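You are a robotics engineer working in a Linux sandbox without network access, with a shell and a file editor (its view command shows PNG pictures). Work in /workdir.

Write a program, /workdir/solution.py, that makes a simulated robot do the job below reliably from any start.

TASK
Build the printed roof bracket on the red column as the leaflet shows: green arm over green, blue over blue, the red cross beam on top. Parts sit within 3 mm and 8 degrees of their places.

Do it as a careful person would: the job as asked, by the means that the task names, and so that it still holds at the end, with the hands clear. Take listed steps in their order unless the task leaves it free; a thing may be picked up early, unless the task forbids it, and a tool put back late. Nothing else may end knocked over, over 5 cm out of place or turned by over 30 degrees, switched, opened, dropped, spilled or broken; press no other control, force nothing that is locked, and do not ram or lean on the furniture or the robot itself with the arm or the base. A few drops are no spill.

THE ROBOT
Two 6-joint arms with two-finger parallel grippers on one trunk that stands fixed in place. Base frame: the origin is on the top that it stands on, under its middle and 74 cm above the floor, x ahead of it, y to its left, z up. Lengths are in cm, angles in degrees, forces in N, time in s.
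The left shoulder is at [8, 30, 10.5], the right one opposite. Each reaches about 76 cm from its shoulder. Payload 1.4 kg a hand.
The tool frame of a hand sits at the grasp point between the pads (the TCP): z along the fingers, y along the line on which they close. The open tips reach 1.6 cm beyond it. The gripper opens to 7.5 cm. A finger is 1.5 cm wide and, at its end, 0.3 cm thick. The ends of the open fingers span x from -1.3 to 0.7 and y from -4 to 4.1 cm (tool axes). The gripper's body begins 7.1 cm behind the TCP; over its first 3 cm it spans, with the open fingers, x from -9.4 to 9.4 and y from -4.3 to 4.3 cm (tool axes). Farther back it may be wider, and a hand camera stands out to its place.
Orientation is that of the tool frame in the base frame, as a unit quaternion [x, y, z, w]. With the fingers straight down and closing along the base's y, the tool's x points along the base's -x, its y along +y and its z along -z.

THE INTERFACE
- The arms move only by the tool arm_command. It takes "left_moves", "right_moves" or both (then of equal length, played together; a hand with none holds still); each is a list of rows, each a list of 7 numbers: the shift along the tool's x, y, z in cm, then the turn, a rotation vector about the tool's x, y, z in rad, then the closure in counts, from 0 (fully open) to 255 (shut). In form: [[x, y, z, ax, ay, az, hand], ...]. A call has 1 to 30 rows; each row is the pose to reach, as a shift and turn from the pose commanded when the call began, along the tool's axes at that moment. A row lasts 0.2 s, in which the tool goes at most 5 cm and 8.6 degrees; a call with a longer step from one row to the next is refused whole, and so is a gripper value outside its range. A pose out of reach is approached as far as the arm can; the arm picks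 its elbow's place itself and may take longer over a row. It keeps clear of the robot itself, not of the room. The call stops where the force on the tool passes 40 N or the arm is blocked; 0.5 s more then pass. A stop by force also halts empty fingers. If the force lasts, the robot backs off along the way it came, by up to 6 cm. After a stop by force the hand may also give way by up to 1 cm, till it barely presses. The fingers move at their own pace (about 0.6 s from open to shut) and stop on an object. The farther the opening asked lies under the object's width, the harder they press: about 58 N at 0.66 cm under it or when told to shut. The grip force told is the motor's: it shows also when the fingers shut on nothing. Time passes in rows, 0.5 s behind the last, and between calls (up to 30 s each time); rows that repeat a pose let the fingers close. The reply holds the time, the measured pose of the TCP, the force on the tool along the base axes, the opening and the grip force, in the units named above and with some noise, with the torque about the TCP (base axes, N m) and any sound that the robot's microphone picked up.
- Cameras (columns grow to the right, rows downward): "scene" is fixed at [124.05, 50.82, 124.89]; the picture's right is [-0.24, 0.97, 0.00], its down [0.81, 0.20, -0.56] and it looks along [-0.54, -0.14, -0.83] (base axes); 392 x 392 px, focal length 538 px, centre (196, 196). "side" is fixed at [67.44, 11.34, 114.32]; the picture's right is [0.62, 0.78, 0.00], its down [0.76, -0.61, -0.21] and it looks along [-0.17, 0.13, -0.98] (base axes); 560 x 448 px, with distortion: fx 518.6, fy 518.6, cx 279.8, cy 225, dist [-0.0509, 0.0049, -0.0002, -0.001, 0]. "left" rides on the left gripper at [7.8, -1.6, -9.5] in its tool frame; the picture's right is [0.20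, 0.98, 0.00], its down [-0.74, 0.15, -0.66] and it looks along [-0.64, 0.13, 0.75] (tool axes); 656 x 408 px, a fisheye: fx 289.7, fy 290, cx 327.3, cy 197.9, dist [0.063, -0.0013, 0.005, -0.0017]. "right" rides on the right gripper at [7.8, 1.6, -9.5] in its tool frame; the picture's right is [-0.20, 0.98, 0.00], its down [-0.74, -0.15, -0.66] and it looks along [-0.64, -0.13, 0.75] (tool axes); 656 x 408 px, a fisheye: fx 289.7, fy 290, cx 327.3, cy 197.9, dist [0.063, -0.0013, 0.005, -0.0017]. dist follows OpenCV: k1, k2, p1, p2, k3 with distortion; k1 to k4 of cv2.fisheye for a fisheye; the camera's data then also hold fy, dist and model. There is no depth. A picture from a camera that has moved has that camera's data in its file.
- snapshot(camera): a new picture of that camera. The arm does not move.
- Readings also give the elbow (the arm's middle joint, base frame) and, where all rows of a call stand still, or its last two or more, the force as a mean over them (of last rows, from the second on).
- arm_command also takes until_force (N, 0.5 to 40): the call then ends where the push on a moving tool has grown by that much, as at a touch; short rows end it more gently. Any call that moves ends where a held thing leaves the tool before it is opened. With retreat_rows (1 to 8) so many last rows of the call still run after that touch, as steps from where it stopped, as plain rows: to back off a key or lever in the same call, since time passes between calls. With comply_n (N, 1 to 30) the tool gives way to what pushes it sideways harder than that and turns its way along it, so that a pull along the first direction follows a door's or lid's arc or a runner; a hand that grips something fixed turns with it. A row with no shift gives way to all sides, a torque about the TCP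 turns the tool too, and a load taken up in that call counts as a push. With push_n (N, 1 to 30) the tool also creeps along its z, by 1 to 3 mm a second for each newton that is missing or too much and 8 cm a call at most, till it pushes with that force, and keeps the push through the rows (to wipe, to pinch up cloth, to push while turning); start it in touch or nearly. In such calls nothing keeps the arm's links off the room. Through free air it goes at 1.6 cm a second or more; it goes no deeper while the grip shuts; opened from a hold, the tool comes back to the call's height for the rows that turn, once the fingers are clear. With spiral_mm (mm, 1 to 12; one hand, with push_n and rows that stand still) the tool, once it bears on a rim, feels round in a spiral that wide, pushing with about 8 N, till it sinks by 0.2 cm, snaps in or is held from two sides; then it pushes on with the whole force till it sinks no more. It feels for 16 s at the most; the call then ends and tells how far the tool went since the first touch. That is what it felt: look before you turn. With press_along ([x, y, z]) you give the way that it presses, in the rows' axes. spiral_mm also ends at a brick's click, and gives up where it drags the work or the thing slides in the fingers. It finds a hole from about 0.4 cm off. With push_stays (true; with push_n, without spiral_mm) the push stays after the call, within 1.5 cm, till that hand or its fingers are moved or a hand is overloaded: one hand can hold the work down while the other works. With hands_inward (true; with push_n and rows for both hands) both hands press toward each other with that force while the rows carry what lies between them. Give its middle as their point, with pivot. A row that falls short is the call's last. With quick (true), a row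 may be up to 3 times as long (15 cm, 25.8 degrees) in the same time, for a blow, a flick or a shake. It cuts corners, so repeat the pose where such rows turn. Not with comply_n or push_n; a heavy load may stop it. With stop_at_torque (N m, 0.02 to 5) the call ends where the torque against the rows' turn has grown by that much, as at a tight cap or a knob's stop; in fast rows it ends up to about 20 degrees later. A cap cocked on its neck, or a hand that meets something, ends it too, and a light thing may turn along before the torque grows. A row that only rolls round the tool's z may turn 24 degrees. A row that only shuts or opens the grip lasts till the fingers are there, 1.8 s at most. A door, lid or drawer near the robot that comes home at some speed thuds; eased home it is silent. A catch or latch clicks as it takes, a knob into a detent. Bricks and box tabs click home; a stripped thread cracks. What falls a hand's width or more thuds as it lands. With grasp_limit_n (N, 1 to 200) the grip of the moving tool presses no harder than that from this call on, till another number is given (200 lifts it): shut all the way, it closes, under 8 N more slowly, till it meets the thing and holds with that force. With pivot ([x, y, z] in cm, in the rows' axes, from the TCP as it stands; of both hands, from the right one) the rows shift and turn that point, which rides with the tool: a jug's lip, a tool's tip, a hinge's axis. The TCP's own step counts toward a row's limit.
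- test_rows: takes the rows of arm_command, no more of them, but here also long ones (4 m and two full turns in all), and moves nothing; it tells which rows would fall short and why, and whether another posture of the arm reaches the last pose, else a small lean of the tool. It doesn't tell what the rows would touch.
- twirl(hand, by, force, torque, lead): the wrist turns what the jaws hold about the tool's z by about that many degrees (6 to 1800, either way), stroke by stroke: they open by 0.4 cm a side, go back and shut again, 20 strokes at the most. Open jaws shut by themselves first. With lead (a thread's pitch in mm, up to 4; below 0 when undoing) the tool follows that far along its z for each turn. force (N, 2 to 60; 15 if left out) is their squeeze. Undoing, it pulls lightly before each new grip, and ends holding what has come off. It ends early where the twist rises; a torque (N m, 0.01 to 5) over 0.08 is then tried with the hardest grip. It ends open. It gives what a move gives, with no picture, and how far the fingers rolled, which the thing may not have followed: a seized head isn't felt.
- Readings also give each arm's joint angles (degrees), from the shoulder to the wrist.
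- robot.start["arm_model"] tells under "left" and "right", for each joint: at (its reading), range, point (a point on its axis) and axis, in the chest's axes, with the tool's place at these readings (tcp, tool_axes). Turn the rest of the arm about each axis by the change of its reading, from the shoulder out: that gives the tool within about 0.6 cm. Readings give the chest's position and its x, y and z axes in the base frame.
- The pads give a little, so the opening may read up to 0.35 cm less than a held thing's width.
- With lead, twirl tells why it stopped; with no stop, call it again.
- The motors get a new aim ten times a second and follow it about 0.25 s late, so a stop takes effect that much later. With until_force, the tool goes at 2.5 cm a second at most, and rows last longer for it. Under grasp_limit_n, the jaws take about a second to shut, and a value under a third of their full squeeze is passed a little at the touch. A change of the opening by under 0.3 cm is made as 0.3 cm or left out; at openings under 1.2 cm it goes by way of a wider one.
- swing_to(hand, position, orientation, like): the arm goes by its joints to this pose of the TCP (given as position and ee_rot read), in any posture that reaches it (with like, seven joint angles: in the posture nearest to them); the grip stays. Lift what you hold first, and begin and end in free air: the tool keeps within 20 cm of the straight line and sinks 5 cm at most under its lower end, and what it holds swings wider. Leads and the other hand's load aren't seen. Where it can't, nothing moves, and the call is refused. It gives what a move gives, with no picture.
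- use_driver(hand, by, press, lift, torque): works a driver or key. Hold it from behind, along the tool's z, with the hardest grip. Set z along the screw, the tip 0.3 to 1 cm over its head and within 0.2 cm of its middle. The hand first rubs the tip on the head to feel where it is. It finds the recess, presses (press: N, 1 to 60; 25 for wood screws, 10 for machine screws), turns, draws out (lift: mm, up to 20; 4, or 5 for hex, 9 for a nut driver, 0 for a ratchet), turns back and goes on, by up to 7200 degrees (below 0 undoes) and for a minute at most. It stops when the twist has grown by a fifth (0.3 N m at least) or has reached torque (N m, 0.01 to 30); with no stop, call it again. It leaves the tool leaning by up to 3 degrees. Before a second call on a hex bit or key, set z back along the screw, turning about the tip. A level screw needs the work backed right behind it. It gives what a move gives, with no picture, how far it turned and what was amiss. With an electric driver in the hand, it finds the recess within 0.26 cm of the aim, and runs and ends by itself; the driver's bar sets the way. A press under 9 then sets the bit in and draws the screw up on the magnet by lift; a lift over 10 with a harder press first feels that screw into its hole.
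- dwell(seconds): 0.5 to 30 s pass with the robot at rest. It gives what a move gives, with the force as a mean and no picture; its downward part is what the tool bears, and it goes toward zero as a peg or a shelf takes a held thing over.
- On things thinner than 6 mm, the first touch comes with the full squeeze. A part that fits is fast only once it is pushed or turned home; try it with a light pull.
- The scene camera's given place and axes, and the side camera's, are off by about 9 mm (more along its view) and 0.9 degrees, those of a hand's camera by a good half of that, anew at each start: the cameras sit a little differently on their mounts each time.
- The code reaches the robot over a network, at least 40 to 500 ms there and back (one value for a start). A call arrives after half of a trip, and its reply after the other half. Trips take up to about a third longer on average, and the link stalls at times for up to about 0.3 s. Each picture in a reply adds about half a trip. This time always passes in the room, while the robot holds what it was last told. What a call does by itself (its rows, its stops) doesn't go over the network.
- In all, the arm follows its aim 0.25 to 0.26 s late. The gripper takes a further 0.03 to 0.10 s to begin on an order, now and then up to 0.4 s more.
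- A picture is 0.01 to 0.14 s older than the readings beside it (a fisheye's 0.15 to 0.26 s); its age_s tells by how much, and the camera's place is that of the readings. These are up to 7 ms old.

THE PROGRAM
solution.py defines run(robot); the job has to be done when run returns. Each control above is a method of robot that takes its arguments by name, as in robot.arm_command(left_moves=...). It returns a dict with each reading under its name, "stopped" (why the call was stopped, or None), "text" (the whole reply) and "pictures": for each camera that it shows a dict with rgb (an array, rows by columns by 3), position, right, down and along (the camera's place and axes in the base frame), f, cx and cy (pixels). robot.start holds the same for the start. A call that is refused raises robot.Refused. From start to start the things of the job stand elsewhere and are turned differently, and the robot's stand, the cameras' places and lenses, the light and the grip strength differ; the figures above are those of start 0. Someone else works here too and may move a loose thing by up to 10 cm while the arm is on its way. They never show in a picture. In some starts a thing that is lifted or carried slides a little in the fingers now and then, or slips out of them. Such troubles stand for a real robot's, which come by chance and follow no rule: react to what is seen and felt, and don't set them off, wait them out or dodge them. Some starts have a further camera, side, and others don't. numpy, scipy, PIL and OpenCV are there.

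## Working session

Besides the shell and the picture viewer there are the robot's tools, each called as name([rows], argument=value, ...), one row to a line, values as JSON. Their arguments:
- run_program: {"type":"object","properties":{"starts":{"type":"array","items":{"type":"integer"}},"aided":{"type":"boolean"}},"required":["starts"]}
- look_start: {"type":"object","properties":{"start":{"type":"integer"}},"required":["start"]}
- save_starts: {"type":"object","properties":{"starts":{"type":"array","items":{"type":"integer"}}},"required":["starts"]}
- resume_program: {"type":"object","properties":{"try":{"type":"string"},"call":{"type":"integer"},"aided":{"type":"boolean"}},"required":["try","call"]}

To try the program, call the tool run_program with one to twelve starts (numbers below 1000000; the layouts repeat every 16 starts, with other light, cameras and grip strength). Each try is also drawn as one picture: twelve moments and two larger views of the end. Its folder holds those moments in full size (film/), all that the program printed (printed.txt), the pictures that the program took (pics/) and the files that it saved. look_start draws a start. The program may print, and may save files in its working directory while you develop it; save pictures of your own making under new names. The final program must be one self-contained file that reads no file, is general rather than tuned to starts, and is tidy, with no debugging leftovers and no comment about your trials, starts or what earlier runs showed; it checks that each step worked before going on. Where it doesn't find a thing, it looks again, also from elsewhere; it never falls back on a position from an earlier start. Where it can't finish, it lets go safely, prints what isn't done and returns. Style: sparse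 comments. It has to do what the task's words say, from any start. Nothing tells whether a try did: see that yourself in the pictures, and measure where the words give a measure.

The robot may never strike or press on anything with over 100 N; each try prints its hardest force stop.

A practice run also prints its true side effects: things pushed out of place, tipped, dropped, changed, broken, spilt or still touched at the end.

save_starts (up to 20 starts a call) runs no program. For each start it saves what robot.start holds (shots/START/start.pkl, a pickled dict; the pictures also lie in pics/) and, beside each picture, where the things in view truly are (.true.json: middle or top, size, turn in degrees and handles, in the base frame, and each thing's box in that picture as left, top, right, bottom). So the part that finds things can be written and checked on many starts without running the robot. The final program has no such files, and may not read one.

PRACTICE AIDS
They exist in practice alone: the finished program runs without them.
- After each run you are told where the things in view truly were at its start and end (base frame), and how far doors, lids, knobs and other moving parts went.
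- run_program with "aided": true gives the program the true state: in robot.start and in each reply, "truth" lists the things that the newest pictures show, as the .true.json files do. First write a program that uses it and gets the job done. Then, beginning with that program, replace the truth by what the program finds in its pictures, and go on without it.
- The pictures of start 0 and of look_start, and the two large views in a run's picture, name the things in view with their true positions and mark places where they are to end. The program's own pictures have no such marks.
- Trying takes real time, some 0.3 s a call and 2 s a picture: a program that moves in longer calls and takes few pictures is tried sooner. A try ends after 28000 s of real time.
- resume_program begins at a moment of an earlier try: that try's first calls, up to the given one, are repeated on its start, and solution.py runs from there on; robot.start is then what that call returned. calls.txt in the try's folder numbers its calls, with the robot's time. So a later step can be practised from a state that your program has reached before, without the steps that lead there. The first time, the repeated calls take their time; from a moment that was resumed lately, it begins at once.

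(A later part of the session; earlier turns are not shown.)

```bash
cd /workdir && cat s/c_scene.py
```

```text
# ---------------------------------------------------------------- what the robot knows

# Errors of the arm and its camera, estimated together with the poses of the parts.
STAND, OFFSETS, SAG, GRIP, DRIFT, MOUNT, BLUR = (slice(*s) for s in
                                                 ((0, 3), (3, 8), (8, 13), (13, 16), (16, 22), (22, 28), (28, 29)))
DOUBT = np.r_[1., np.array([1.5, 1.5, 2, 2, 3, 3, 3, 1, 1, 1, .7, .5]) * DEG, .25, .15, .25,
              [.1] * 3, [.15 * DEG] * 3, .35, .35, .7, [.35 * DEG] * 3, .2]
ERRORS = len(DOUBT)
Fit = namedtuple('Fit', 'errors poses cov expected matched bare')


def spread(T, shifts, turns):
    """The covariance of a pose whose doubts are given along the outer axes."""
    A = np.kron(np.eye(2), T[:3, :3].T)
    return A @ np.diag(np.r_[shifts, np.multiply(turns, DEG)] ** 2) @ A.T


def gripped(T, shifts, turns):
    """The same for a held part, which turns about the pads."""
    return adjoint(inv(T)) @ spread(np.eye(4), shifts, turns) @ adjoint(inv(T)).T


def lying(T):
    return T, spread(T, (1.5, 1.5, .015), (.12, .12, 12))


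def nearly(T, level):
    return T, spread(T, (.3, .3, .015), (.12, .12, 5)) if level else spread(T, (.2, .2, .2), (1.5, 1.5, 1.5))


def anyhow(T):
    return T, spread(T, (.5, .5, .5), (7, 7, 7))


class Part:
    def __init__(self, kind, T):
        self.kind, self.T, self.shapes = kind, T, SHAPES[kind]
        self.place = None
        self.support = 0
        self.lead = 0

    def centre(self):
        return apply(self.T, self.shapes[0].centre[None])[0]

    def upright(self):
        return self.T[2, 2] > .99


def symmetries(kind):
    turns = QUARTER[::4 // FOLDS[kind]]
    return turns + [S @ shift(z=2) @ DOWN for S in turns] if kind == 'cross beam' else turns


def nearest_twin(kind, T, near):
    return max((T @ S for S in symmetries(kind)), key=lambda A: (A[:3, :3] * near[:3, :3]).sum())


def misfit(kind, T, goal):
    error = log(inv(goal) @ nearest_twin(kind, T, goal))
    return norm(error[:3]), norm(error[3:])


class Scene:
    """A Kalman filter over the arm's errors and the parts' poses, fed with outlines in the hand's pictures."""

    def __init__(self, hand, mount):
        self.hand, self.mount = hand, mount
        self.errors, self.cov = np.zeros(ERRORS), np.diag(DOUBT ** 2)
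        self.parts, self.held = [], None
        self.leaflet, self.table = None, None
        self.dropped, self.last_seen = set(), {}
        self.last_q = None

    def stand(self, errors):
        foot = shift(*FOOT[self.hand][:2])
        return foot @ exp(np.r_[0, 0, errors[STAND], 0]) @ inv(foot)

    def bend(self, q, errors):
        return np.concatenate([0 * q[..., :1], errors[OFFSETS] + errors[SAG] * gravity_load(self.hand, q)], -1)

    def links(self, q, errors=None):
        errors = self.errors if errors is None else errors
        frames = [self.stand(errors) @ T for T in links(self.hand, q + self.bend(q, errors))]
        return frames[:3] + [frames[3] @ shift(*errors[GRIP]) @ exp(errors[DRIFT])]

    def tool(self, q, errors=None):
        return self.links(q, errors)[3]

    def camera_mount(self, errors=None):
        return self.mount @ exp((self.errors if errors is None else errors)[MOUNT])

    def camera(self, q):
        return self.tool(q) @ self.camera_mount()

    def joints_for(self, T):
        """The readings at which the tool truly is at T, and how far they stay from the arm's limits."""
        errors = self.errors
        bent, excess = joints_for(self.hand, inv(self.stand(errors)) @ T @ inv(shift(*errors[GRIP]) @ exp(errors[DRIFT])))
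        q = bent - self.bend(bent - self.bend(bent, errors), errors)
        slack = np.minimum(q - LOWEST, HIGHEST - q).min(-1)
        return q, np.minimum(np.minimum(slack, q[..., 2] - STRAIGHT - 3 * DEG), np.where(excess < 0, np.inf, -1))

    def sensitivity(self, q, errors):
        back = inv(self.tool(q, errors))
        return np.array([log(back @ self.tool(q, errors + 1e-5 * e)) for e in np.eye(ERRORS)]).T / 1e-5

    def of_kind(self, kind):
        return [p for p in self.parts if p.kind == kind]

    def loose(self):
        return [p for p in self.parts if p.place is None and p.kind != 'base' and p is not self.held]

    def slot(self, part):
        first = ERRORS + 6 * self.parts.index(part)
        return slice(first, first + 6)

    def reset(self, part, T, cov):
        if part not in self.parts:
            self.parts.append(part)
            self.cov = np.pad(self.cov, (0, 6))
        s = self.slot(part)
        self.cov[s], self.cov[:, s] = 0, 0
        part.T, self.cov[s, s] = T, cov

    def loosen(self, part, shifts, turns):
        s = self.slot(part)
        self.cov[s, s] += (gripped if part is self.held else spread)(part.T, shifts, turns)

    def tie(self, part, anchor, relative, shifts, turns):
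        """Takes in that the part sits on the anchor as it should, within the given play."""
        H = np.zeros((6, len(self.cov)))
        H[:, self.slot(part)], H[:, self.slot(anchor)] = np.eye(6), -adjoint(inv(relative))
        gain = self.cov @ H.T @ inv(H @ self.cov @ H.T + spread(np.eye(4), shifts, turns))
        x = -gain @ log(inv(anchor.T @ relative) @ part.T)
        self.errors, self.cov = self.errors + x[:ERRORS], self.cov - gain @ H @ self.cov
        self.cov = (self.cov + self.cov.T) / 2
        for p in self.parts:
            p.T = p.T @ exp(x[self.slot(p)])

    def fixed(self, part):
        """Whether the part is in the hand or in the bracket, and so can't just have been moved away."""
        return part is self.held or part.place is not None or (
            part.kind == 'base' and any(p.place is not None for p in self.parts))

    def missing(self):
        return [kind for kind in SHAPES if len(self.of_kind(kind)) < COUNT[kind]]

    def surplus(self, kind):
        return len(self.of_kind(kind)) > COUNT[kind]

    def forget(self, part, hint=True):
        if hint:
            self.last_seen[part.kind] = part.T[:3, 3]
        self.cov = np.delete(np.delete(self.cov, self.slot(part), 0), self.slot(part), 1)
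        self.parts.remove(part)
        if part is self.held:
            self.held = None

    def take(self, part, q):
        """The fingers centre the part and square it up."""
        T = inv(self.tool(q)) @ part.T
        axis = T[:3, np.abs(T[1, :3]).argmax()]
        skew = np.cross(axis * np.sign(axis[1]), (0, 1, 0))
        T = exp(np.r_[0, 0, 0, skew]) @ T
        peg = np.sign(inv(T)[0, 3]) * (part.shapes[0].high[0] - PEG_INSET)
        T[1, 3] -= T[1] @ ((peg, 0, 1.2, 1) if 'arm' in part.kind else (0, 0, 0, 1))
        more = 1 + 10 * norm(skew)
        self.reset(part, T, gripped(T, (.1 * more, .03 * more, .1 * more), (.6 + 40 * abs(skew[0]), 1.5 * more, .6)))
        self.held, part.place = part, None

    def wander(self, q):
        """The arm's remaining error is much the same in like postures, and new in others."""
        keep = 0. if self.last_q is None else np.exp(-norm(q - self.last_q) / (40 * DEG))
        self.errors[DRIFT] *= keep
        self.cov[DRIFT] *= keep
        self.cov[:, DRIFT] *= keep
        self.cov[DRIFT, DRIFT] += np.diag((1.03 - keep ** 2) * DOUBT[DRIFT] ** 2)
        self.last_q = q

    def bodies(self, q, gap, errors=None, poses=None):
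        """All that the camera may see, in its frame."""
        from_tool = inv(self.camera_mount(errors))
        from_table = from_tool @ inv(self.tool(q, errors))
        bodies = [Body(shape, (from_tool if p is self.held else from_table) @ (poses[p] if poses else p.T), p)
                  for p in self.parts for shape in p.shapes]
        bodies += hand_bodies(from_tool, gap)
        return bodies if self.leaflet is None else bodies + [Body(LEAFLET, from_table @ self.leaflet, None)]

    def fit(self, view, q, gap, fresh, skip, earlier=None):
        """Fits the picture. Parts in `fresh` start anew from a pose and covariance, which ride along with the camera."""
        errors = earlier.errors if earlier else self.errors
        tool, sensitivity = self.tool(q, errors), self.sensitivity(q, errors)
        doubt, means, ride = self.cov.copy(), {p: p.T for p in self.parts}, np.eye(len(self.cov))
        x = np.r_[errors - self.errors, np.zeros(6 * len(self.parts))]
        for part, (T, own) in fresh.items():
            s = self.slot(part)
            if part is not self.held:
                ride[s, :ERRORS] = spread(T, (1, 1, 0), (0, 0, 1 / DEG)) @ adjoint(inv(T) @ tool) @ sensitivity
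            doubt[s], doubt[:, s], x[s] = 0, 0, ride[s] @ x
            means[part], doubt[s, s] = T @ inv(exp(x[s])), own
        cov = ride @ doubt @ ride.T
        if earlier:
            doubt[:ERRORS], doubt[:, :ERRORS] = 0, 0
            doubt[:ERRORS, :ERRORS] = earlier.cov[:ERRORS, :ERRORS] + cov[:ERRORS, :ERRORS] / 25
            for part in set(earlier.poses).intersection(self.parts).difference(fresh):
                x[self.slot(part)] = log(inv(means[part]) @ earlier.poses[part])
        prior, arm = inv(cov), np.zeros((6, len(x)))
        arm[:, :ERRORS] = adjoint(inv(self.camera_mount())) @ sensitivity
        needed, widest = {}, np.inf
        for limit in (40, 20, 10, 5, 2.5, 2, 1.5):
            if limit > 2 * widest:
                continue
            errors = self.errors + x[:ERRORS]
            poses = {p: means[p] @ exp(x[self.slot(p)]) for p in self.parts}
            bodies = self.bodies(q, gap, errors, poses)
            which = [i for i, b in enumerate(bodies) if b.part is not None and b.part not in skip]
            edges, colours = view.outline(bodies, which) if which else (None, [])
            if not len(colours):
                return Fit(errors, poses, cov, {}, {}, {})
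            P = edges.rays * edges.depths[:, None]
            pull = edges.normals * (view.f / edges.depths)[:, None]
            J, reach, weight = np.zeros((len(P), len(x))), np.zeros(len(P)), np.zeros(len(P))
            for i in np.unique(edges.body):
                part, mine = bodies[i].part, edges.body == i
                moves = np.zeros_like(arm) if part == 'finger' or part is self.held else -arm
                moves[:, MOUNT] -= np.eye(6)
                if part != 'finger':
                    moves[:, self.slot(part)] = adjoint(bodies[i].T)
                rows = np.c_[pull[mine], np.cross(P[mine], pull[mine])]
                J[mine] = rows @ moves
                if i not in needed:
                    variance = ((rows @ (moves @ doubt @ moves.T)) * rows).sum(1).max()
                    needed[i] = np.clip(3 * np.sqrt(variance), 2.5, 14 if part in fresh and part is not self.held else 40)
                reach[mine] = min(limit, needed[i])
                weight[mine] = min(1, 40 / mine.sum())
            widest = max(needed.values())
            J[:, BLUR] = 1
            if reach.max() > 4:
                offset, found = view.rough_border(edges, colours, reach)
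            else:
                offset, found = view.fine_border(edges, colours, reach.max())
            miss = errors[BLUR] - offset - J @ x
            for _ in range(5):
                trust = found * weight / (1 + ((miss + J @ x) / np.maximum(.5, .3 * reach)) ** 2) / (reach / 3) ** 2
                trust[1:] *= .4 * ~found[0]
                information = prior + J.T @ (J * trust.sum(0)[:, None])
                x = -np.linalg.solve(information, J.T @ (trust * miss).sum(0))
        good = (found & (np.abs(miss + J @ x) < 1)).any(0)
        wood = view.across(view.labels, edges, -np.maximum(3, .6 * view.f / edges.depths)[:, None])[:, 0] == WOOD
        owners = [bodies[i].part for i in edges.body]
        counts = [{p: int(sum(f for o, f in zip(owners, flags) if o is p)) for p in set(owners)}
                  for flags in (np.ones(len(P)), good, wood)]
        return Fit(self.errors + x[:ERRORS], {p: means[p] @ exp(x[self.slot(p)]) for p in self.parts},
                   inv(information), *counts)

    def observe(self, view, q, gap, fresh=None, fingers=False, search=True):
        """Takes in a picture; returns for each part the share and number of its edge samples that fit."""
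        self.wander(q)
        fresh, skip = dict(fresh or {}), set() if fingers else {'finger'}
        fit = self.fit(view, q, gap, fresh, skip)
        fit = self.follow_load(view, q, gap, fit, fresh, skip)
        fit = self.follow_strays(view, q, gap, fit, fresh, skip)
        for _ in range(2 if search else 0):
            new = self.find_new(view, q, gap, fit, skip)
            if not new:
                break
            fresh.update({p: lying(p.T) for p in new})
            fit = self.fit(view, q, gap, fresh, skip, fit)
            fit = self.weigh_rivals(view, q, gap, fit, fresh, skip, new)
            wrong = [p for p in new if share(fit, p) < .55 or fit.expected.get(p, 0) < 15]
            fresh.update({p: lying(fit.poses[p]) for p in new})
            outdated = [p for p in self.parts if p not in new and not self.fixed(p) and any(
                n.kind == p.kind and (distance(fit.poses[n], fit.poses[p]) < 2 or (COUNT[p.kind] == 1 and p in skip))
                for n in new if n not in wrong)]
            for part in wrong + outdated:
                self.forget(part, hint=False)
                fresh.pop(part, None)
            fit = self.fit(view, q, gap, fresh, skip, fit)
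            if len(wrong) == len(new):
                break
        fit = self.weigh_rivals(view, q, gap, fit, fresh, skip, [p for p in self.parts if p.support])
        self.errors, self.cov = fit.errors, fit.cov
        for part in self.parts:
            part.T = fit.poses[part]
            part.support += fit.matched.get(part, 0)
        return {p: (0. if p in skip else share(fit, p), fit.expected.get(p, 99 * (p in skip))) for p in self.parts}

    def follow_load(self, view, q, gap, fit, fresh, skip):
        """The held part may have slid or swung in the fingers."""
        part = self.held
        if part is None or share(fit, part) > .95:
            return fit
        swings = np.array([0] if share(fit, part) > .72 else [0, -12, 12, -25, 25]) * DEG
        doubt = gripped(part.T, (.6, .03, .6), (.5, 8, .4))
        other = max((self.fit(view, q, gap, {**fresh, part: (T, doubt)}, skip, fit) for T in turn(Y, swings) @ part.T),
                    key=lambda other: merit(other, part))
        if merit(other, part) >= max(merit(fit, part) + 8, 12) and share(other, part) > .6:
            fresh[part] = other.poses[part], doubt
        elif share(fit, part) < .33 and fit.expected.get(part, 0) >= 15:
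            skip.add(part)
        else:
            return fit
        return self.fit(view, q, gap, fresh, skip, fit)

    def follow_strays(self, view, q, gap, fit, fresh, skip):
        """Parts that don't fit may have shifted a little; else they are left out, or are gone."""
        distinct = [p for p in self.loose() if p.kind != 'block' and fit.expected.get(p, 0) >= 40]
        strays = [p for p in self.parts if p is not self.held and fit.expected.get(p, 0) >= 15
                  and share(fit, p) < (.72 if p in distinct else .45)]
        if all(p.place is None for p in strays):
            strays = [p for p in strays if p.kind != 'base' or not self.fixed(p)]
        if not strays:
            return fit
        trial = {p: lying(p.T) if p.upright() and p.T[2, 3] < .3 else anyhow(p.T) for p in strays}
        other = self.fit(view, q, gap, {**fresh, **trial}, skip, fit)
        for part in strays:
            gone = fit.bare[part] > (.12 if part in distinct else .65) * fit.expected[part]
            if share(other, part) > np.clip(share(fit, part) + .25, .6, .88) and other.expected[part] >= 25:
                fresh[part] = other.poses[part], trial[part][1]
            elif not self.fixed(part) and (gone or self.surplus(part.kind)):
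                self.forget(part)
                fresh.pop(part, None)
            elif share(fit, part) < .33:
                skip.add(part)
        return self.fit(view, q, gap, fresh, skip, fit)

    def find_new(self, view, q, gap, fit, skip):
        camera = self.tool(q, fit.errors) @ self.camera_mount(fit.errors)
        foot = FOOT[self.hand][:2]
        bodies = [b for b in self.bodies(q, gap, fit.errors, fit.poses)
                  if b.part not in skip or b.part == 'finger' or self.fixed(b.part)]

        def in_reach(p):
            return norm(p[:2] - foot) < 86 and p[0] > -12

        top = TopView(view, camera, bodies, camera[:2, 3], min(70, 3 * camera[2, 3] + 10))
        new = [Part(kind, T) for kind, T in top.find(in_reach)
               if kind not in self.dropped and sum(map(self.fixed, self.of_kind(kind))) < COUNT[kind]]
        for part in new:
            self.reset(part, *lying(part.T))
        return new

    def weigh_rivals(self, view, q, gap, fit, fresh, skip, parts):
        """A block looks much the same after a quarter turn; each picture votes on which turn it has."""
        blocks = [p for p in parts if p.kind == 'block' and fit.expected.get(p, 0) >= 15 and (p.lead < 60 or share(fit, p) < .8)]
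        if not blocks:
            return fit
        trials = [{p: nearly(fit.poses[p] @ Q, p.upright() and not self.fixed(p)) for p in blocks} for Q in QUARTER[:2]]
        now, then = (self.fit(view, q, gap, {**fresh, **trial}, skip, fit) for trial in trials)
        for part in blocks:
            if max(share(now, part), share(then, part)) > .6:
                part.lead = min(80, part.lead + np.clip(merit(now, part) - merit(then, part), -30, 30))
        turned = [p for p in blocks if p.lead < 0]
        for part in turned:
            fresh[part], part.lead = (then.poses[part], trials[1][part][1]), -part.lead
        return self.fit(view, q, gap, fresh, skip, fit) if turned else fit

    def adopt(self, kind, poses, looks):
        """Takes in a part at that one of the poses whose outline suits the pictures best, if any does."""
        part, distinct, results = Part(kind, np.eye(4)), [], []
        for T in poses:
            if all(misfit(kind, T, other)[1] > 15 * DEG for other in distinct):
                distinct.append(T)
        others = set(self.parts) | {'finger'}
        self.reset(part, *anyhow(part.T))
        for T in distinct[:8]:
            own, fits = spread(T, (.15, .15, .15), (5, 5, 5)), []
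            for look in looks * 2:
                fits.append(self.fit(*look, {part: (T, own + spread(T, (.07, .07, .07), (1, 1, 1)))}, others))
                T, own = fits[-1].poses[part], fits[-1].cov[self.slot(part), self.slot(part)]
            fits = fits[len(looks):]
            results.append((sum(merit(f, part) for f in fits), np.mean([share(f, part) for f in fits]), T))
        _, fitting, T = max(results, key=lambda result: result[0], default=(0, 0, None))
        if fitting < .55:
            self.forget(part, hint=False)
            return False
        part.T = T = nearest_twin(kind, T, np.eye(4))
        self.reset(part, *(lying(levelled(T)) if part.upright() and T[2, 3] < .3 else anyhow(T)))
        for look in looks:
            self.observe(*look, search=False)
        return True


class Map:
    """The table top and the leaflet, from pictures taken all round."""
    CELL, HALF = .5, 170

    def __init__(self, scene, views):
        self.centre = FOOT[scene.hand][:2] + (15, 0)
        self.views = [(view, inv(scene.camera(q))) for view, q in views]
        wood = self.votes(0, lambda v: np.where(v.labels == WOOD, 1., -.6 * np.isin(v.labels, (GREY, OTHER))))
        top = wood > .1
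        for part in scene.parts:
            corners = self.cells(apply(part.T, part.shapes[0].corners))
            top |= grow(cv2.fillConvexPoly(np.zeros(top.shape, np.uint8), cv2.convexHull(corners), 1), 6)
        inner = ~grow(grow(~grow(top, 2), 2), 4)
        _, index, stats, _ = cv2.connectedComponentsWithStats(inner.astype(np.uint8))
        homes = [index[y, x] for p in scene.parts for x, y in self.cells(p.T[None, :3, 3]) if index[y, x]]
        self.room = cv2.distanceTransform(np.isin(index, homes).astype(np.uint8), cv2.DIST_L2, 5) * self.CELL

    def cells(self, points):
        return np.clip(np.round((points[..., :2] - self.centre) / self.CELL) + self.HALF, 0, 2 * self.HALF).astype(np.int32)

    def lookup(self, layer, points):
        cells = self.cells(points)
        return layer[cells[..., 1], cells[..., 0]]

    def votes(self, z, opinion):
        points, total, count = grid(self.centre, self.HALF, z, self.CELL), 0, 1
        for view, to_camera in self.views:
            P = apply(to_camera, points)
            seen = (view.sample(view.valid, P) > 0) & (view.sample(view.labels, P) != DARK)
            total, count = total + seen * view.sample(opinion(view).astype(np.float32), P), count + seen
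        return total / count

    def find_leaflet(self):
        def paper(view):
            return np.where(view.white, 1., -1.5 * (view.labels == WOOD))

        along = np.r_[-20.5, np.arange(-18, 19, 4), 20.5, -21.5, 21.5, -24, 24]
        weights = np.r_[2, np.ones(10), 2, -2, -2, -1, -1]
        rows = [(apply(LEAFLET_LEAN, box(along, [0], [s])), weights) for s in (.8, 7, 14, 21, 28)]
        rows += [(box(along[:12], [y], [0]), -np.ones(12)) for y in (-.6, -2)]
        layers = [self.votes(points[0, 2], paper) for points, _ in rows]
        top = (self.room > 0).astype(np.uint8)
        outline = cv2.fillConvexPoly(top, cv2.convexHull(cv2.findNonZero(top)), 1)
        best, score = shift(*self.centre), 0
        for span, step, sweep, angle in ((66, 2, 180, 6), (2.5, .5, 6, 1.5), (.6, .2, 1.5, .5)):
            moves, score = np.arange(-span, span + .01, step), -np.inf
            offsets = box(moves, moves, [0])[:, None]
            for T in best @ turn(Z, np.arange(-sweep, sweep + .01, angle) * DEG):
                total = sum(self.lookup(layer, apply(T, points) + offsets) @ w for layer, (points, w) in zip(layers, rows))
                total *= self.lookup(outline, apply(T, box((-15, 15), (0, 14), [0])) + offsets).min(1)
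                if total.max() > score:
                    score, best = total.max(), shift(*offsets[total.argmax(), 0]) @ T
        return best, score


class Lookout:
    """The fixed camera, which shows when a part has left its place."""

    def __init__(self, picture, parts):
        self.gain, self.to_camera, self.margin = white_balance(picture), inv(camera_pose(picture)), 3
        view, middle = View(picture, self.gain), shift(*np.mean([p.centre() for p in parts], 0))
        marks = [(cv2.distanceTransform((view.labels != shape.colour).astype(np.uint8), cv2.DIST_L2, 5),
                  apply(p.T, shape.points[::5])) for p in parts for shape in p.shapes]
        for step in (1.5, .6, .25, .1):
            x, y, yaw, depth = (np.indices((7,) * 4).reshape(4, -1) - 3) * step
            trials = shift(z=2 * depth) @ self.to_camera @ middle @ shift(x, y) @ turn(Z, yaw * DEG) @ inv(middle)
            misses = sum(np.minimum(view.sample(away, apply(trials, points), True), 4).mean(1) for away, points in marks)
            self.to_camera = trials[misses.argmin()]

    def gone(self, picture, parts):
        """The parts in whose place the bare table shows. Each alarm makes it less touchy."""
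        view = View(picture, self.gain)
        bare = (~grow(view.labels != WOOD, self.margin)).astype(np.uint8)
        gone = [p for p in parts if view.sample(bare, apply(self.to_camera @ p.T, p.shapes[0].points)).mean() > .15]
        self.margin += bool(gone)
        return gone


def share(fit, part):
    return fit.matched.get(part, 0) / max(1, fit.expected.get(part, 0))


def merit(fit, part):
    return 2 * fit.matched.get(part, 0) - fit.expected.get(part, 0)
```

```bash
cd /workdir && cat w/ed.py; cat w/ev.sh; cat w/fakeall.sh; cat s/z_dev.py; bash w/ev.sh 028/84 0 200 170 | tail -70
```

```text
def sub(p,a,b):
    p='/workdir/'+p;s=open(p).read();assert s.count(a)==1,(p,a,s.count(a));open(p,'w').write(s.replace(a,b))
def between(p,a,b,new):
    p='/workdir/'+p;s=open(p).read();i=s.index(a);j=s.index(b,i+1) if b else len(s);open(p,'w').write(s[:i]+new+s[j:])
A,B,C,D,E,F,G,Z='s/a_geometry.py s/b_vision.py s/c_scene.py s/d_room.py s/e_arm.py s/f_hand.py s/g_job.py s/z_dev.py'.split()
# ev.sh run/start [from to] : main events
f=/workdir/runs/${1/\//_start}/dev.txt
grep -v "glide\|travel\|home\|gap\|tipped 0\|  look n=[0-9]* [^h]\|look n=[0-9]* $" $f | awk -v a=${2:-0} -v b=${3:-99999} '$1>=a && $1<=b && $1+0==$1' | sed 's/  */ /g' | cut -c1-${4:-130} | awk '{k=$0;sub(/^ ?[0-9]+ [0-9.]+/,"",k)} k!=p{print} {p=k}'
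export OMP_NUM_THREADS=1 OPENBLAS_NUM_THREADS=1
(python fake.py 0 1 2 3 4 5 6 7 > f0.txt 2>&1 & sleep 3; python fake.py 8 9 10 11 12 13 14 15 > f1.txt 2>&1; wait); cat f0.txt f1.txt | uniq -c | cut -c5-200


# ---------------------------------------------------------------- DEV
import pickle, time, traceback
np.set_printoptions(precision=2, suppress=True, linewidth=190)
_LOG, _TXT, _T = [], open('dev.txt', 'w'), [0.]
def dev(*a):
    print('%4d %6.1f' % (len(_LOG), _T[0]), *a, file=_TXT, flush=True)
class _Rec:
    def __init__(s, robot):
        s.r, s.start, s.Refused = robot, robot.start, robot.Refused
    def __getattr__(s, name):
        def call(**kw):
            try:
                r = getattr(s.r, name)(**kw)
            except s.r.Refused as e:
                _LOG.append((name, kw, e.args)); dev('REFUSED', name, e); raise
            _T[0] = r.get('time_s', _T[0])
            k = dict(r)
            if k.get('pictures'):
                k['pictures'] = {c: {**p, 'rgb': cv2.imencode('.png', p['rgb'])[1]} for c, p in k['pictures'].items()}
            _LOG.append((name, kw, k))
            if r.get('stopped') or r.get('sound') or r.get('sounds'): dev('STOPPED', r.get('stopped'), r.get('sound'), r.get('sounds'))
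            return r
        return call
def _wrap(cls, name, before=None, after=None):
    f = getattr(cls, name)
    def g(self, *a, **k):
        if before: before(self, *a, **k)
        r = f(self, *a, **k)
        if after: after(self, r, *a, **k)
        return r
    setattr(cls, name, g)
def _mm(e): return '[%s]' % ' '.join('%.1f' % x for x in e / np.array([.1, .1, .1, DEG, DEG, DEG]))
def _short(k): return 'P' if k == 'base' else ''.join(w[0] for w in k.split()[:2]).upper()
_STATES = []
def _looked(s, r, **k):
    sc = s.scene
    _STATES.append((len(_LOG), s.arm.q, s.arm.gap, sc.errors.copy(), [(p.kind, p.T, p.place, p is sc.held) for p in sc.parts]))
    odd = ['%s%s:%.2f/%d' % (_short(p.kind), '' if p.place is None else p.place, *v) for p, v in s.seen.items() if v[1] >= 15 and v[0] < .7]
    h = sc.held
    dev('  look n=%d' % len(sc.parts), 'held %.2f/%d %s' % (*s.seen[h], _mm(log(h.T @ inv(getattr(s, '_held0', h.T))))) if h else '', *odd)
def _fault(s, p):
    n = s.nominal(p.place)
    return _mm(log(inv(n) @ nearest_twin(p.kind, p.T, n)))
def _filled(s, r, i):
    if i in s.built():
        p = s.built()[i]
        dev('PLACED', i, p.kind, _fault(s, p), 'goal', _mm(log(inv(s.nominal(i)) @ s.goal(i))), s.seen.get(p))
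def _picked(s, r, part, *a):
    s._held0 = part.T; dev('  gap', s.arm.gap)
_wrap(Handler, 'look', after=_looked)
_wrap(Handler, 'pick', lambda s, p, g, *a: dev('PICK', *a, p.kind, p.T[:3, 3], 'grasp', g[:3, 3], 'lean %.0f' % (np.arcsin(-(p.T @ g)[2, 0]) / DEG), s.scene.joints_for(p.T @ g)[0] // DEG), _picked)
_wrap(Handler, 'bring', lambda s, goal, *a, **k: dev('PUT', goal()[:3, 3], 'tilt %.0f' % (np.arccos(min(1, goal()[2, 2])) / DEG)))
_wrap(Handler, 'glide', after=lambda s, r, T, *a, **k: dev('    glide', _mm(np.r_[(s.tool() - T)[:3, 3], log(s.tool() @ inv(T))[3:]])))
_wrap(Handler, 'home_in', after=lambda s, r, T, *a: dev('    home %.2f' % (10 * r), _mm(np.r_[(s.tool() - T)[:3, 3], log(s.tool() @ inv(T))[3:]])))
_wrap(Arm, 'travel', after=lambda s, r, legs: dev('    travel', len(legs), 'free %.1f' % min(f.min() for q, f in legs), (s.q - s.wanted) / DEG))
_wrap(Handler, 'tipped', after=lambda s, r: dev('    tipped %.2f' % r))
_wrap(Handler, 'wiggle', after=lambda s, r, f: dev('WIGGLE', s.scene.held.kind, _mm(np.r_[(s.tool() @ s.scene.held.T - f)[:3, 3], 0, 0, 0])))
_wrap(Handler, 'drag', lambda s, p, c, pull: dev('DRAG', p.kind, p.T[:3, 3], 'r %.1f' % norm(p.T[:2, 3] - FOOT[s.arm.hand][:2]), pull, s.scene.joints_for(c)[0] // DEG, 'yaw %.0f' % ((heading(p.T) - np.arctan2(pull[1], pull[0])) / DEG % 180)))
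_wrap(Handler, 'sweep', lambda s, p, g, T, E, st: dev('SWEEP', 'arc %.0f slope %.0f' % (heading(inv(T) @ E) / DEG, np.arccos(min(1, T[2, 2])) / DEG), p.kind, p.T[:3, 3], 'r %.1f' % norm(p.T[:2, 3] - FOOT[s.arm.hand][:2]), st, s.scene.joints_for(T @ g)[0] // DEG), lambda s, r, p, *a: dev('SWEPT', p in s.scene.parts, s.seen.get(p), p.T[:3, 3], 'r %.1f' % norm(p.T[:2, 3] - FOOT[s.arm.hand][:2])))
_wrap(Scene, 'adopt', after=lambda s, r, kind, *a: dev('ADOPT', r, kind, s.parts[-1].centre(), 'up', s.parts[-1].T[2, :3]))
_wrap(Handler, 'expect', after=lambda s, r, p, T: dev('EXPECT', p.kind, p in s.scene.parts, s.seen.get(p), p.centre() - T[:3, 3]))
_wrap(Lookout, 'gone', after=lambda s, r, *a: r and dev('GONE', *[(p.kind, p.centre()) for p in r]))
_wrap(Scene, 'weigh_rivals', after=lambda s, r, v, q, g, fit, *a: [dev('FLIP', p.T[:3, 3], p.place, p.lead) for p in s.parts if misfit(p.kind, r.poses[p], fit.poses[p])[1] > 1 and len(_LOG) > 31])
_wrap(Builder, 'search', lambda s: dev('SEARCH', s.scene.missing()))
_wrap(Builder, 'audit', after=lambda s, r: dev('AUDIT', *['%d%s' % (p.place, _fault(s, p)) for p in s.faults()]))
_wrap(Builder, 'fill', after=_filled)
_wrap(Builder, '__init__', after=lambda s, r, *a: globals().update(_B=s))
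_wrap(Setback, '__init__', lambda s, *a: dev('SETBACK', *a))
_run = run
def run(robot):
    t = time.process_time(), time.time()
    try:
        _run(_Rec(robot))
    except BaseException:
        dev(traceback.format_exc()); print(traceback.format_exc()[-400:])
    finally:
        print('calls', len(_LOG), 'looks', len(_STATES), 'sim %.0f cpu %.0f real %.0f' % (_T[0], time.process_time() - t[0], time.time() - t[1]))
        pickle.dump((robot.start, _LOG, _STATES, _B.scene.leaflet, _B.arm.hand), open('log.pkl', 'wb'))
        if _B.scene.of_kind('base'):
            for i, p in sorted(_B.built().items()): dev('END', i, p.kind, _fault(_B, p))
 31 66.9 PICK 0.8 block [37.31 27.55 -0. ] grasp [ 0.49 -0. 2.04] lean 8 [ -7. 16. 109. 46. -7. -35.]
 47 92.9 PUT [37.77 8.34 0. ] tilt 0
 48 92.9 look n=15 held 0.87/54 [0.1 0.2 -0.2 -0.2 0.0 0.1]
 51 97.0 look n=15 held 0.95/57 [0.2 0.3 -0.2 -0.0 -0.0 0.1]
 58 109.0 PICK 0.8 block [55.18 30.22 0. ] grasp [ 0.57 -0. 2.22] lean 15 [ 0. 50. 55. 59. -9. -31.]
 70 130.4 PUT [16.44 5.58 0. ] tilt 0
 71 130.4 look n=15 held 1.00/60 [1.2 0.2 1.3 -0.1 0.6 0.3]
 74 135.8 look n=15 held 0.84/57 [1.2 0.3 1.5 -0.0 0.2 0.4] B:0.59/46
 81 146.8 PICK cross beam [59.55 53.93 0. ] grasp [-8.28 0. 1.76] lean 45 [ 31. 31. 97. 7. -21. -24.]
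 98 186.0 SWEEP arc -0 slope 10 short green arm [55.16 19.43 0.01] r 50.3 [-3.5 6.06 0. ] [ 0. 45. 67. 32. -36. -58.]
 101 190.7 look n=15 held 0.81/201 [1.1 0.5 -0.8 0.2 0.3 0.3]
 107 205.1 look n=15 held 0.82/203 [1.1 0.5 -0.8 0.0 0.3 0.4] B:0.61/38
 107 205.1 SWEPT False None [51.66 25.49 0. ] r 45.9
 107 205.1 PUT [56.42 52.23 -0.03] tilt 0
 108 205.1 look n=15 held 0.83/204 [1.0 0.6 -0.7 0.0 0.3 0.4] B:0.58/38
 111 211.6 look n=15 held 0.96/195 [1.1 0.6 -0.9 0.1 0.1 0.3]
 118 223.6 PICK cross beam [56.37 52.23 0. ] grasp [-0. -8.28 1.76] lean 45 [ 6. 56. 49. 63. 42. 74.]
 132 253.8 SWEEP arc -0 slope 10 block [67.37 31.43 -0.01] r 61.4 [-10.39 6.01 0. ] [ 13. 60. 39. 36. -26. -43.]
 134 260.8 GONE ('block', array([74.16, 42.49, 1.03])) ('block', array([67.37, 31.43, 1.04]))
 134 260.8 SETBACK the block does not show where it was
 134 260.8 SEARCH ['block']
 136 263.6 look n=14 held 0.98/246 [7.2 0.3 9.1 -1.3 31.5 0.4]
 138 268.2 look n=14 held 0.99/261 [6.6 0.4 9.0 -1.1 35.8 0.6]
 140 273.2 look n=14 held 0.98/260 [6.6 0.4 9.0 -1.1 35.9 0.6] B:0.66/29
 142 278.9 look n=14 held 0.97/257 [6.6 0.4 9.0 -1.1 35.9 0.6]
 144 284.1 look n=14 held 0.93/261 [6.6 0.4 9.1 -1.1 36.2 0.7] B:0.63/30 B:0.48/29
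 146 288.0 look n=14 held 0.97/260 [6.6 0.4 9.0 -1.1 36.2 0.7]
 148 291.4 look n=14 held 0.98/262 [6.6 0.4 9.0 -1.1 36.2 0.7] B:0.51/35
 150 295.2 look n=14 held 0.98/266 [6.2 0.4 8.9 -0.7 39.2 0.6]
 152 299.5 look n=14 held 0.99/269 [6.2 0.4 8.9 -0.7 39.2 0.6]
 154 303.5 look n=14 held 0.95/258 [6.2 0.4 8.9 -0.7 39.3 0.6]
 156 307.6 look n=14 held 0.99/270 [6.2 0.4 9.0 -0.7 39.3 0.6]
 158 311.0 look n=14 held 0.97/265 [6.2 0.4 9.0 -0.7 39.3 0.6]
 160 316.4 look n=14 held 0.96/262 [6.1 0.4 9.1 -0.7 39.5 0.7] B:0.50/18
 162 320.1 look n=14 held 0.93/265 [6.2 0.4 9.0 -0.6 39.5 0.7]
 164 324.7 look n=14 held 0.99/271 [6.1 0.4 9.0 -0.6 39.5 0.7]
 166 329.3 look n=14 held 0.96/268 [6.1 0.4 9.0 -0.6 39.6 0.7] B:0.66/32 LB:0.67/55
 168 332.8 look n=14 held 0.93/260 [6.1 0.5 9.0 -0.6 39.6 0.7] B:0.45/22 B:0.62/34
 170 338.0 look n=14 held 0.99/256 [6.1 0.5 9.0 -0.6 39.6 0.7]
 172 343.7 look n=14 held 0.94/269 [6.1 0.5 9.0 -0.6 39.6 0.7] B:0.59/22 B:0.60/30 B:0.65/26
 174 347.9 look n=14 held 0.96/261 [6.1 0.4 9.0 -0.6 39.6 0.7] B:0.64/22
 176 352.9 look n=14 held 0.97/268 [6.2 0.4 9.0 -0.6 39.6 0.7] B:0.67/27 B:0.61/31 B:0.61/36
 178 356.8 look n=14 held 0.93/269 [6.2 0.4 9.2 -0.5 39.8 0.6] B:0.62/26 B:0.68/38
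 178 356.8 SETBACK cannot find the block
 178 356.8 SETBACK no place to set the cross beam down
```

```bash
cd /workdir && ls -la runs/*/log.pkl | awk '{print $5,$9}' | tail -30; cat w/show.py | head -40; cat w/fake.py
```

```text
339901 runs/008_start0/log.pkl
339860 runs/008_start1/log.pkl
342714 runs/009_start1/log.pkl
11709697 runs/011_start0/log.pkl
11710311 runs/011_start11/log.pkl
11709021 runs/011_start13/log.pkl
11710290 runs/011_start3/log.pkl
11709658 runs/011_start5/log.pkl
11709772 runs/011_start9/log.pkl
8228477 runs/012_start6/log.pkl
25090710 runs/013_start2/log.pkl
26901227 runs/013_start4/log.pkl
37680529 runs/014_start0/log.pkl
36700209 runs/014_start3/log.pkl
8571352 runs/015_start14/log.pkl
34857634 runs/016_start14/log.pkl
25028700 runs/016_start9/log.pkl
25265744 runs/018_start21/log.pkl
32962791 runs/018_start30/log.pkl
25466429 runs/019_start18/log.pkl
34477595 runs/019_start21/log.pkl
20590425 runs/019_start24/log.pkl
22691112 runs/019_start25/log.pkl
29609146 runs/019_start30/log.pkl
9741778 runs/020_start25/log.pkl
9358023 runs/020_start30/log.pkl
10910981 runs/021_start25/log.pkl
14325694 runs/022_start25/log.pkl
12815954 runs/022_start30/log.pkl
29666426 runs/028_start84/log.pkl
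# show.py RUN [-s scale] [-c x0,y0,x1,y1] [-n] idx... : pictures at the given log lengths with the believed outlines
from load import *
import argparse
def load_run(run):
    d=glob.glob(f'/workdir/runs/{run}*')[0] if not os.path.isdir(f'/workdir/runs/{run}') else f'/workdir/runs/{run}'
    return pickle.load(open(d+'/log.pkl','rb'))
def picture(LOG,n,hand):
    p=dict(LOG[n-1][2]['pictures'][hand]);p['rgb']=cv2.imdecode(p['rgb'],1);return p
def gain_of(LOG,hand):
    n=next(i for i,l in enumerate(LOG) if l[0]=='snapshot');return white_balance(picture(LOG,n+1,hand))
def scene_at(R,n,before=False):
    st,LOG,ST,leaf,h=R
    S=[s for s in ST if s[0]<=n-before][-1]
    sc=Scene(h,inv(read_pose(st,h))@camera_pose(st['pictures'][h]));sc.leaflet=leaf;sc.errors=S[3].copy()
    for k,T,place,held in S[4]:
        p=Part(k,T);p.place=place;sc.reset(p,T,spread(T,(.1,.1,.1),(1,1,1)))
        if held: sc.held=p
    r=[l[2] for l in LOG[:n] if isinstance(l[2],dict) and h+'_position' in l[2]][-1]
    return sc,read_joints(r,h),r[h+'_finger_gap']
if __name__=='__main__':
    a=argparse.ArgumentParser();a.add_argument('run');a.add_argument('idx',nargs='+',type=int);a.add_argument('-s',type=float,default=1.)
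    a.add_argument('-c',default=None);a.add_argument('-n',action='store_true');a.add_argument('-k',type=int,default=2);a=a.parse_args()
    R=load_run(a.run);g=gain_of(R[1],R[4]);ims=[]
    for n in a.idx:
        sc,q,gap=scene_at(R,n);v=View(picture(R[1],n,R[4]),g)
        im=cv2.resize(np.clip(v.image,0,255).astype(np.uint8)[:,:,::-1],None,fx=a.s,fy=a.s,interpolation=cv2.INTER_CUBIC) if a.n else overlay(v,sc,q,gap,a.s)
        if a.c: x0,y0,x1,y1=[int(int(x)*a.s) for x in a.c.split(',')];im=im[y0:y1,x0:x1]
        im=np.ascontiguousarray(im);cv2.putText(im,str(n),(4,16),0,.5,(255,255,0),1);ims.append(im)
    sheet(ims,min(a.k,len(ims)))
# kinematic stand-in (no pictures): checks planning and job logic on the true layouts
from p1 import *
class Fake:
    class Refused(Exception): pass
    def __init__(s,st): s.start=st;s.n=0;s.rows=0
def make(s):
    sc,room,base=true_scene(s);st=pickle.load(open(f'/workdir/shots/{s}/start.pkl','rb'))
    b=Builder.__new__(Builder);b.scene,b.room,b.handled,b.seen=sc,room,Counter(),{};b.gain=None;b.jams=Counter();b.view=View(st['pictures'][sc.hand],np.ones(3,np.float32));b.setbacks=Counter();b.lane=None;b.regrip=b.doubtful=False;b.tipped=lambda:0;b.left_as_is=set();b.site=None;b.checked=False;b.removals=Counter();b.lookout=namedtuple('L','gone')(lambda *a:[])
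    class A(Arm):
        def play(a,aims,**k):
            a.robot.n+=1;a.robot.rows+=len(aims)
            T=links(a.hand,np.vstack([a.aim,aims]))[3];d=log(inv(T[:-1])@T[1:])
            assert norm(d[:,:3],axis=1).max()<4.9 and norm(d[:,3:],axis=1).max()<8.5*DEG,d
            a.aim=a.q=np.array(aims[-1]);a.gap=7.5*(1-a.closure/255) if a.closure<255 else a.width
        def snapshot(a,*k): pass
        def get_in_step(a): a.in_step=True
    b.arm=A(Fake(st),sc.hand);b.arm.width=0;b.arm.q=b.arm.aim=b.arm.wanted=tower(0,0)
    m=Map.__new__(Map);m.centre=FOOT[sc.hand][:2]+(15,0);P=grid(m.centre,m.HALF,0,m.CELL)
    sg=1 if sc.hand=='left' else -1;n=np.array([1,-sg,0])/2**.5
    edge=max(apply(p.T,p.shapes[0].corners).dot(n).max() for p in sc.parts)+3
    m.room=np.clip(edge-2-P@n,0,None);sc.table=m
    b.survey=lambda:None
    def look(**k): b.seen={p:(1,99) for p in sc.parts}
    b.look=look;pick=b.pick
    def pk(p,g,*a): b.arm.width=span(p.kind,g)-.1;b.trace.append(sol_short(p.kind)+('~' if a and a[0]>.81 else '*' if a else ''));pick(p,g,*a)
    drag=b.drag
    def dg(p,c,pull): b.arm.width=0;b.trace.append('d%s%.0f-%.0f@%.0f/%.0f'%(sol_short(p.kind),norm(p.T[:2,3]-FOOT[sc.hand][:2]),norm(pull),np.degrees(np.arccos(np.clip(unit(pull[:2])@unit(FOOT[sc.hand][:2]-p.T[:2,3]),-1,1))),np.degrees(np.arccos(-c[2,2]))));drag(p,c,pull)
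    b.drag=dg;sweep=b.sweep
    def sw(p,g,T,E,st): r=norm(p.T[:2,3]-FOOT[sc.hand][:2]);sweep(p,g,T,E,st);b.trace.append(('SW' if abs(heading(inv(T)@E))<.01 else 'ARC')+('^' if T[2,2]<.995 else '')+'%.0f>%.0f/%.0f'%(r,norm(p.T[:2,3]-FOOT[sc.hand][:2]),norm(st)))
    b.sweep=sw
    b.pick=pk;b.trace=[]
    return b
def sol_short(k): return ''.join(w[0] for w in k.split()[:2]).upper()
if __name__=='__main__':
  for s in map(int,sys.argv[1:]):
    t=time.time();b=make(s)
    try: b.build();b.withdraw()
    except (Stuck,Setback) as e: print('STUCK',e)
    print(s,' '.join(b.trace),'calls',b.arm.robot.n,'rows',b.arm.robot.rows,'t%.0f'%(time.time()-t),flush=True)
```

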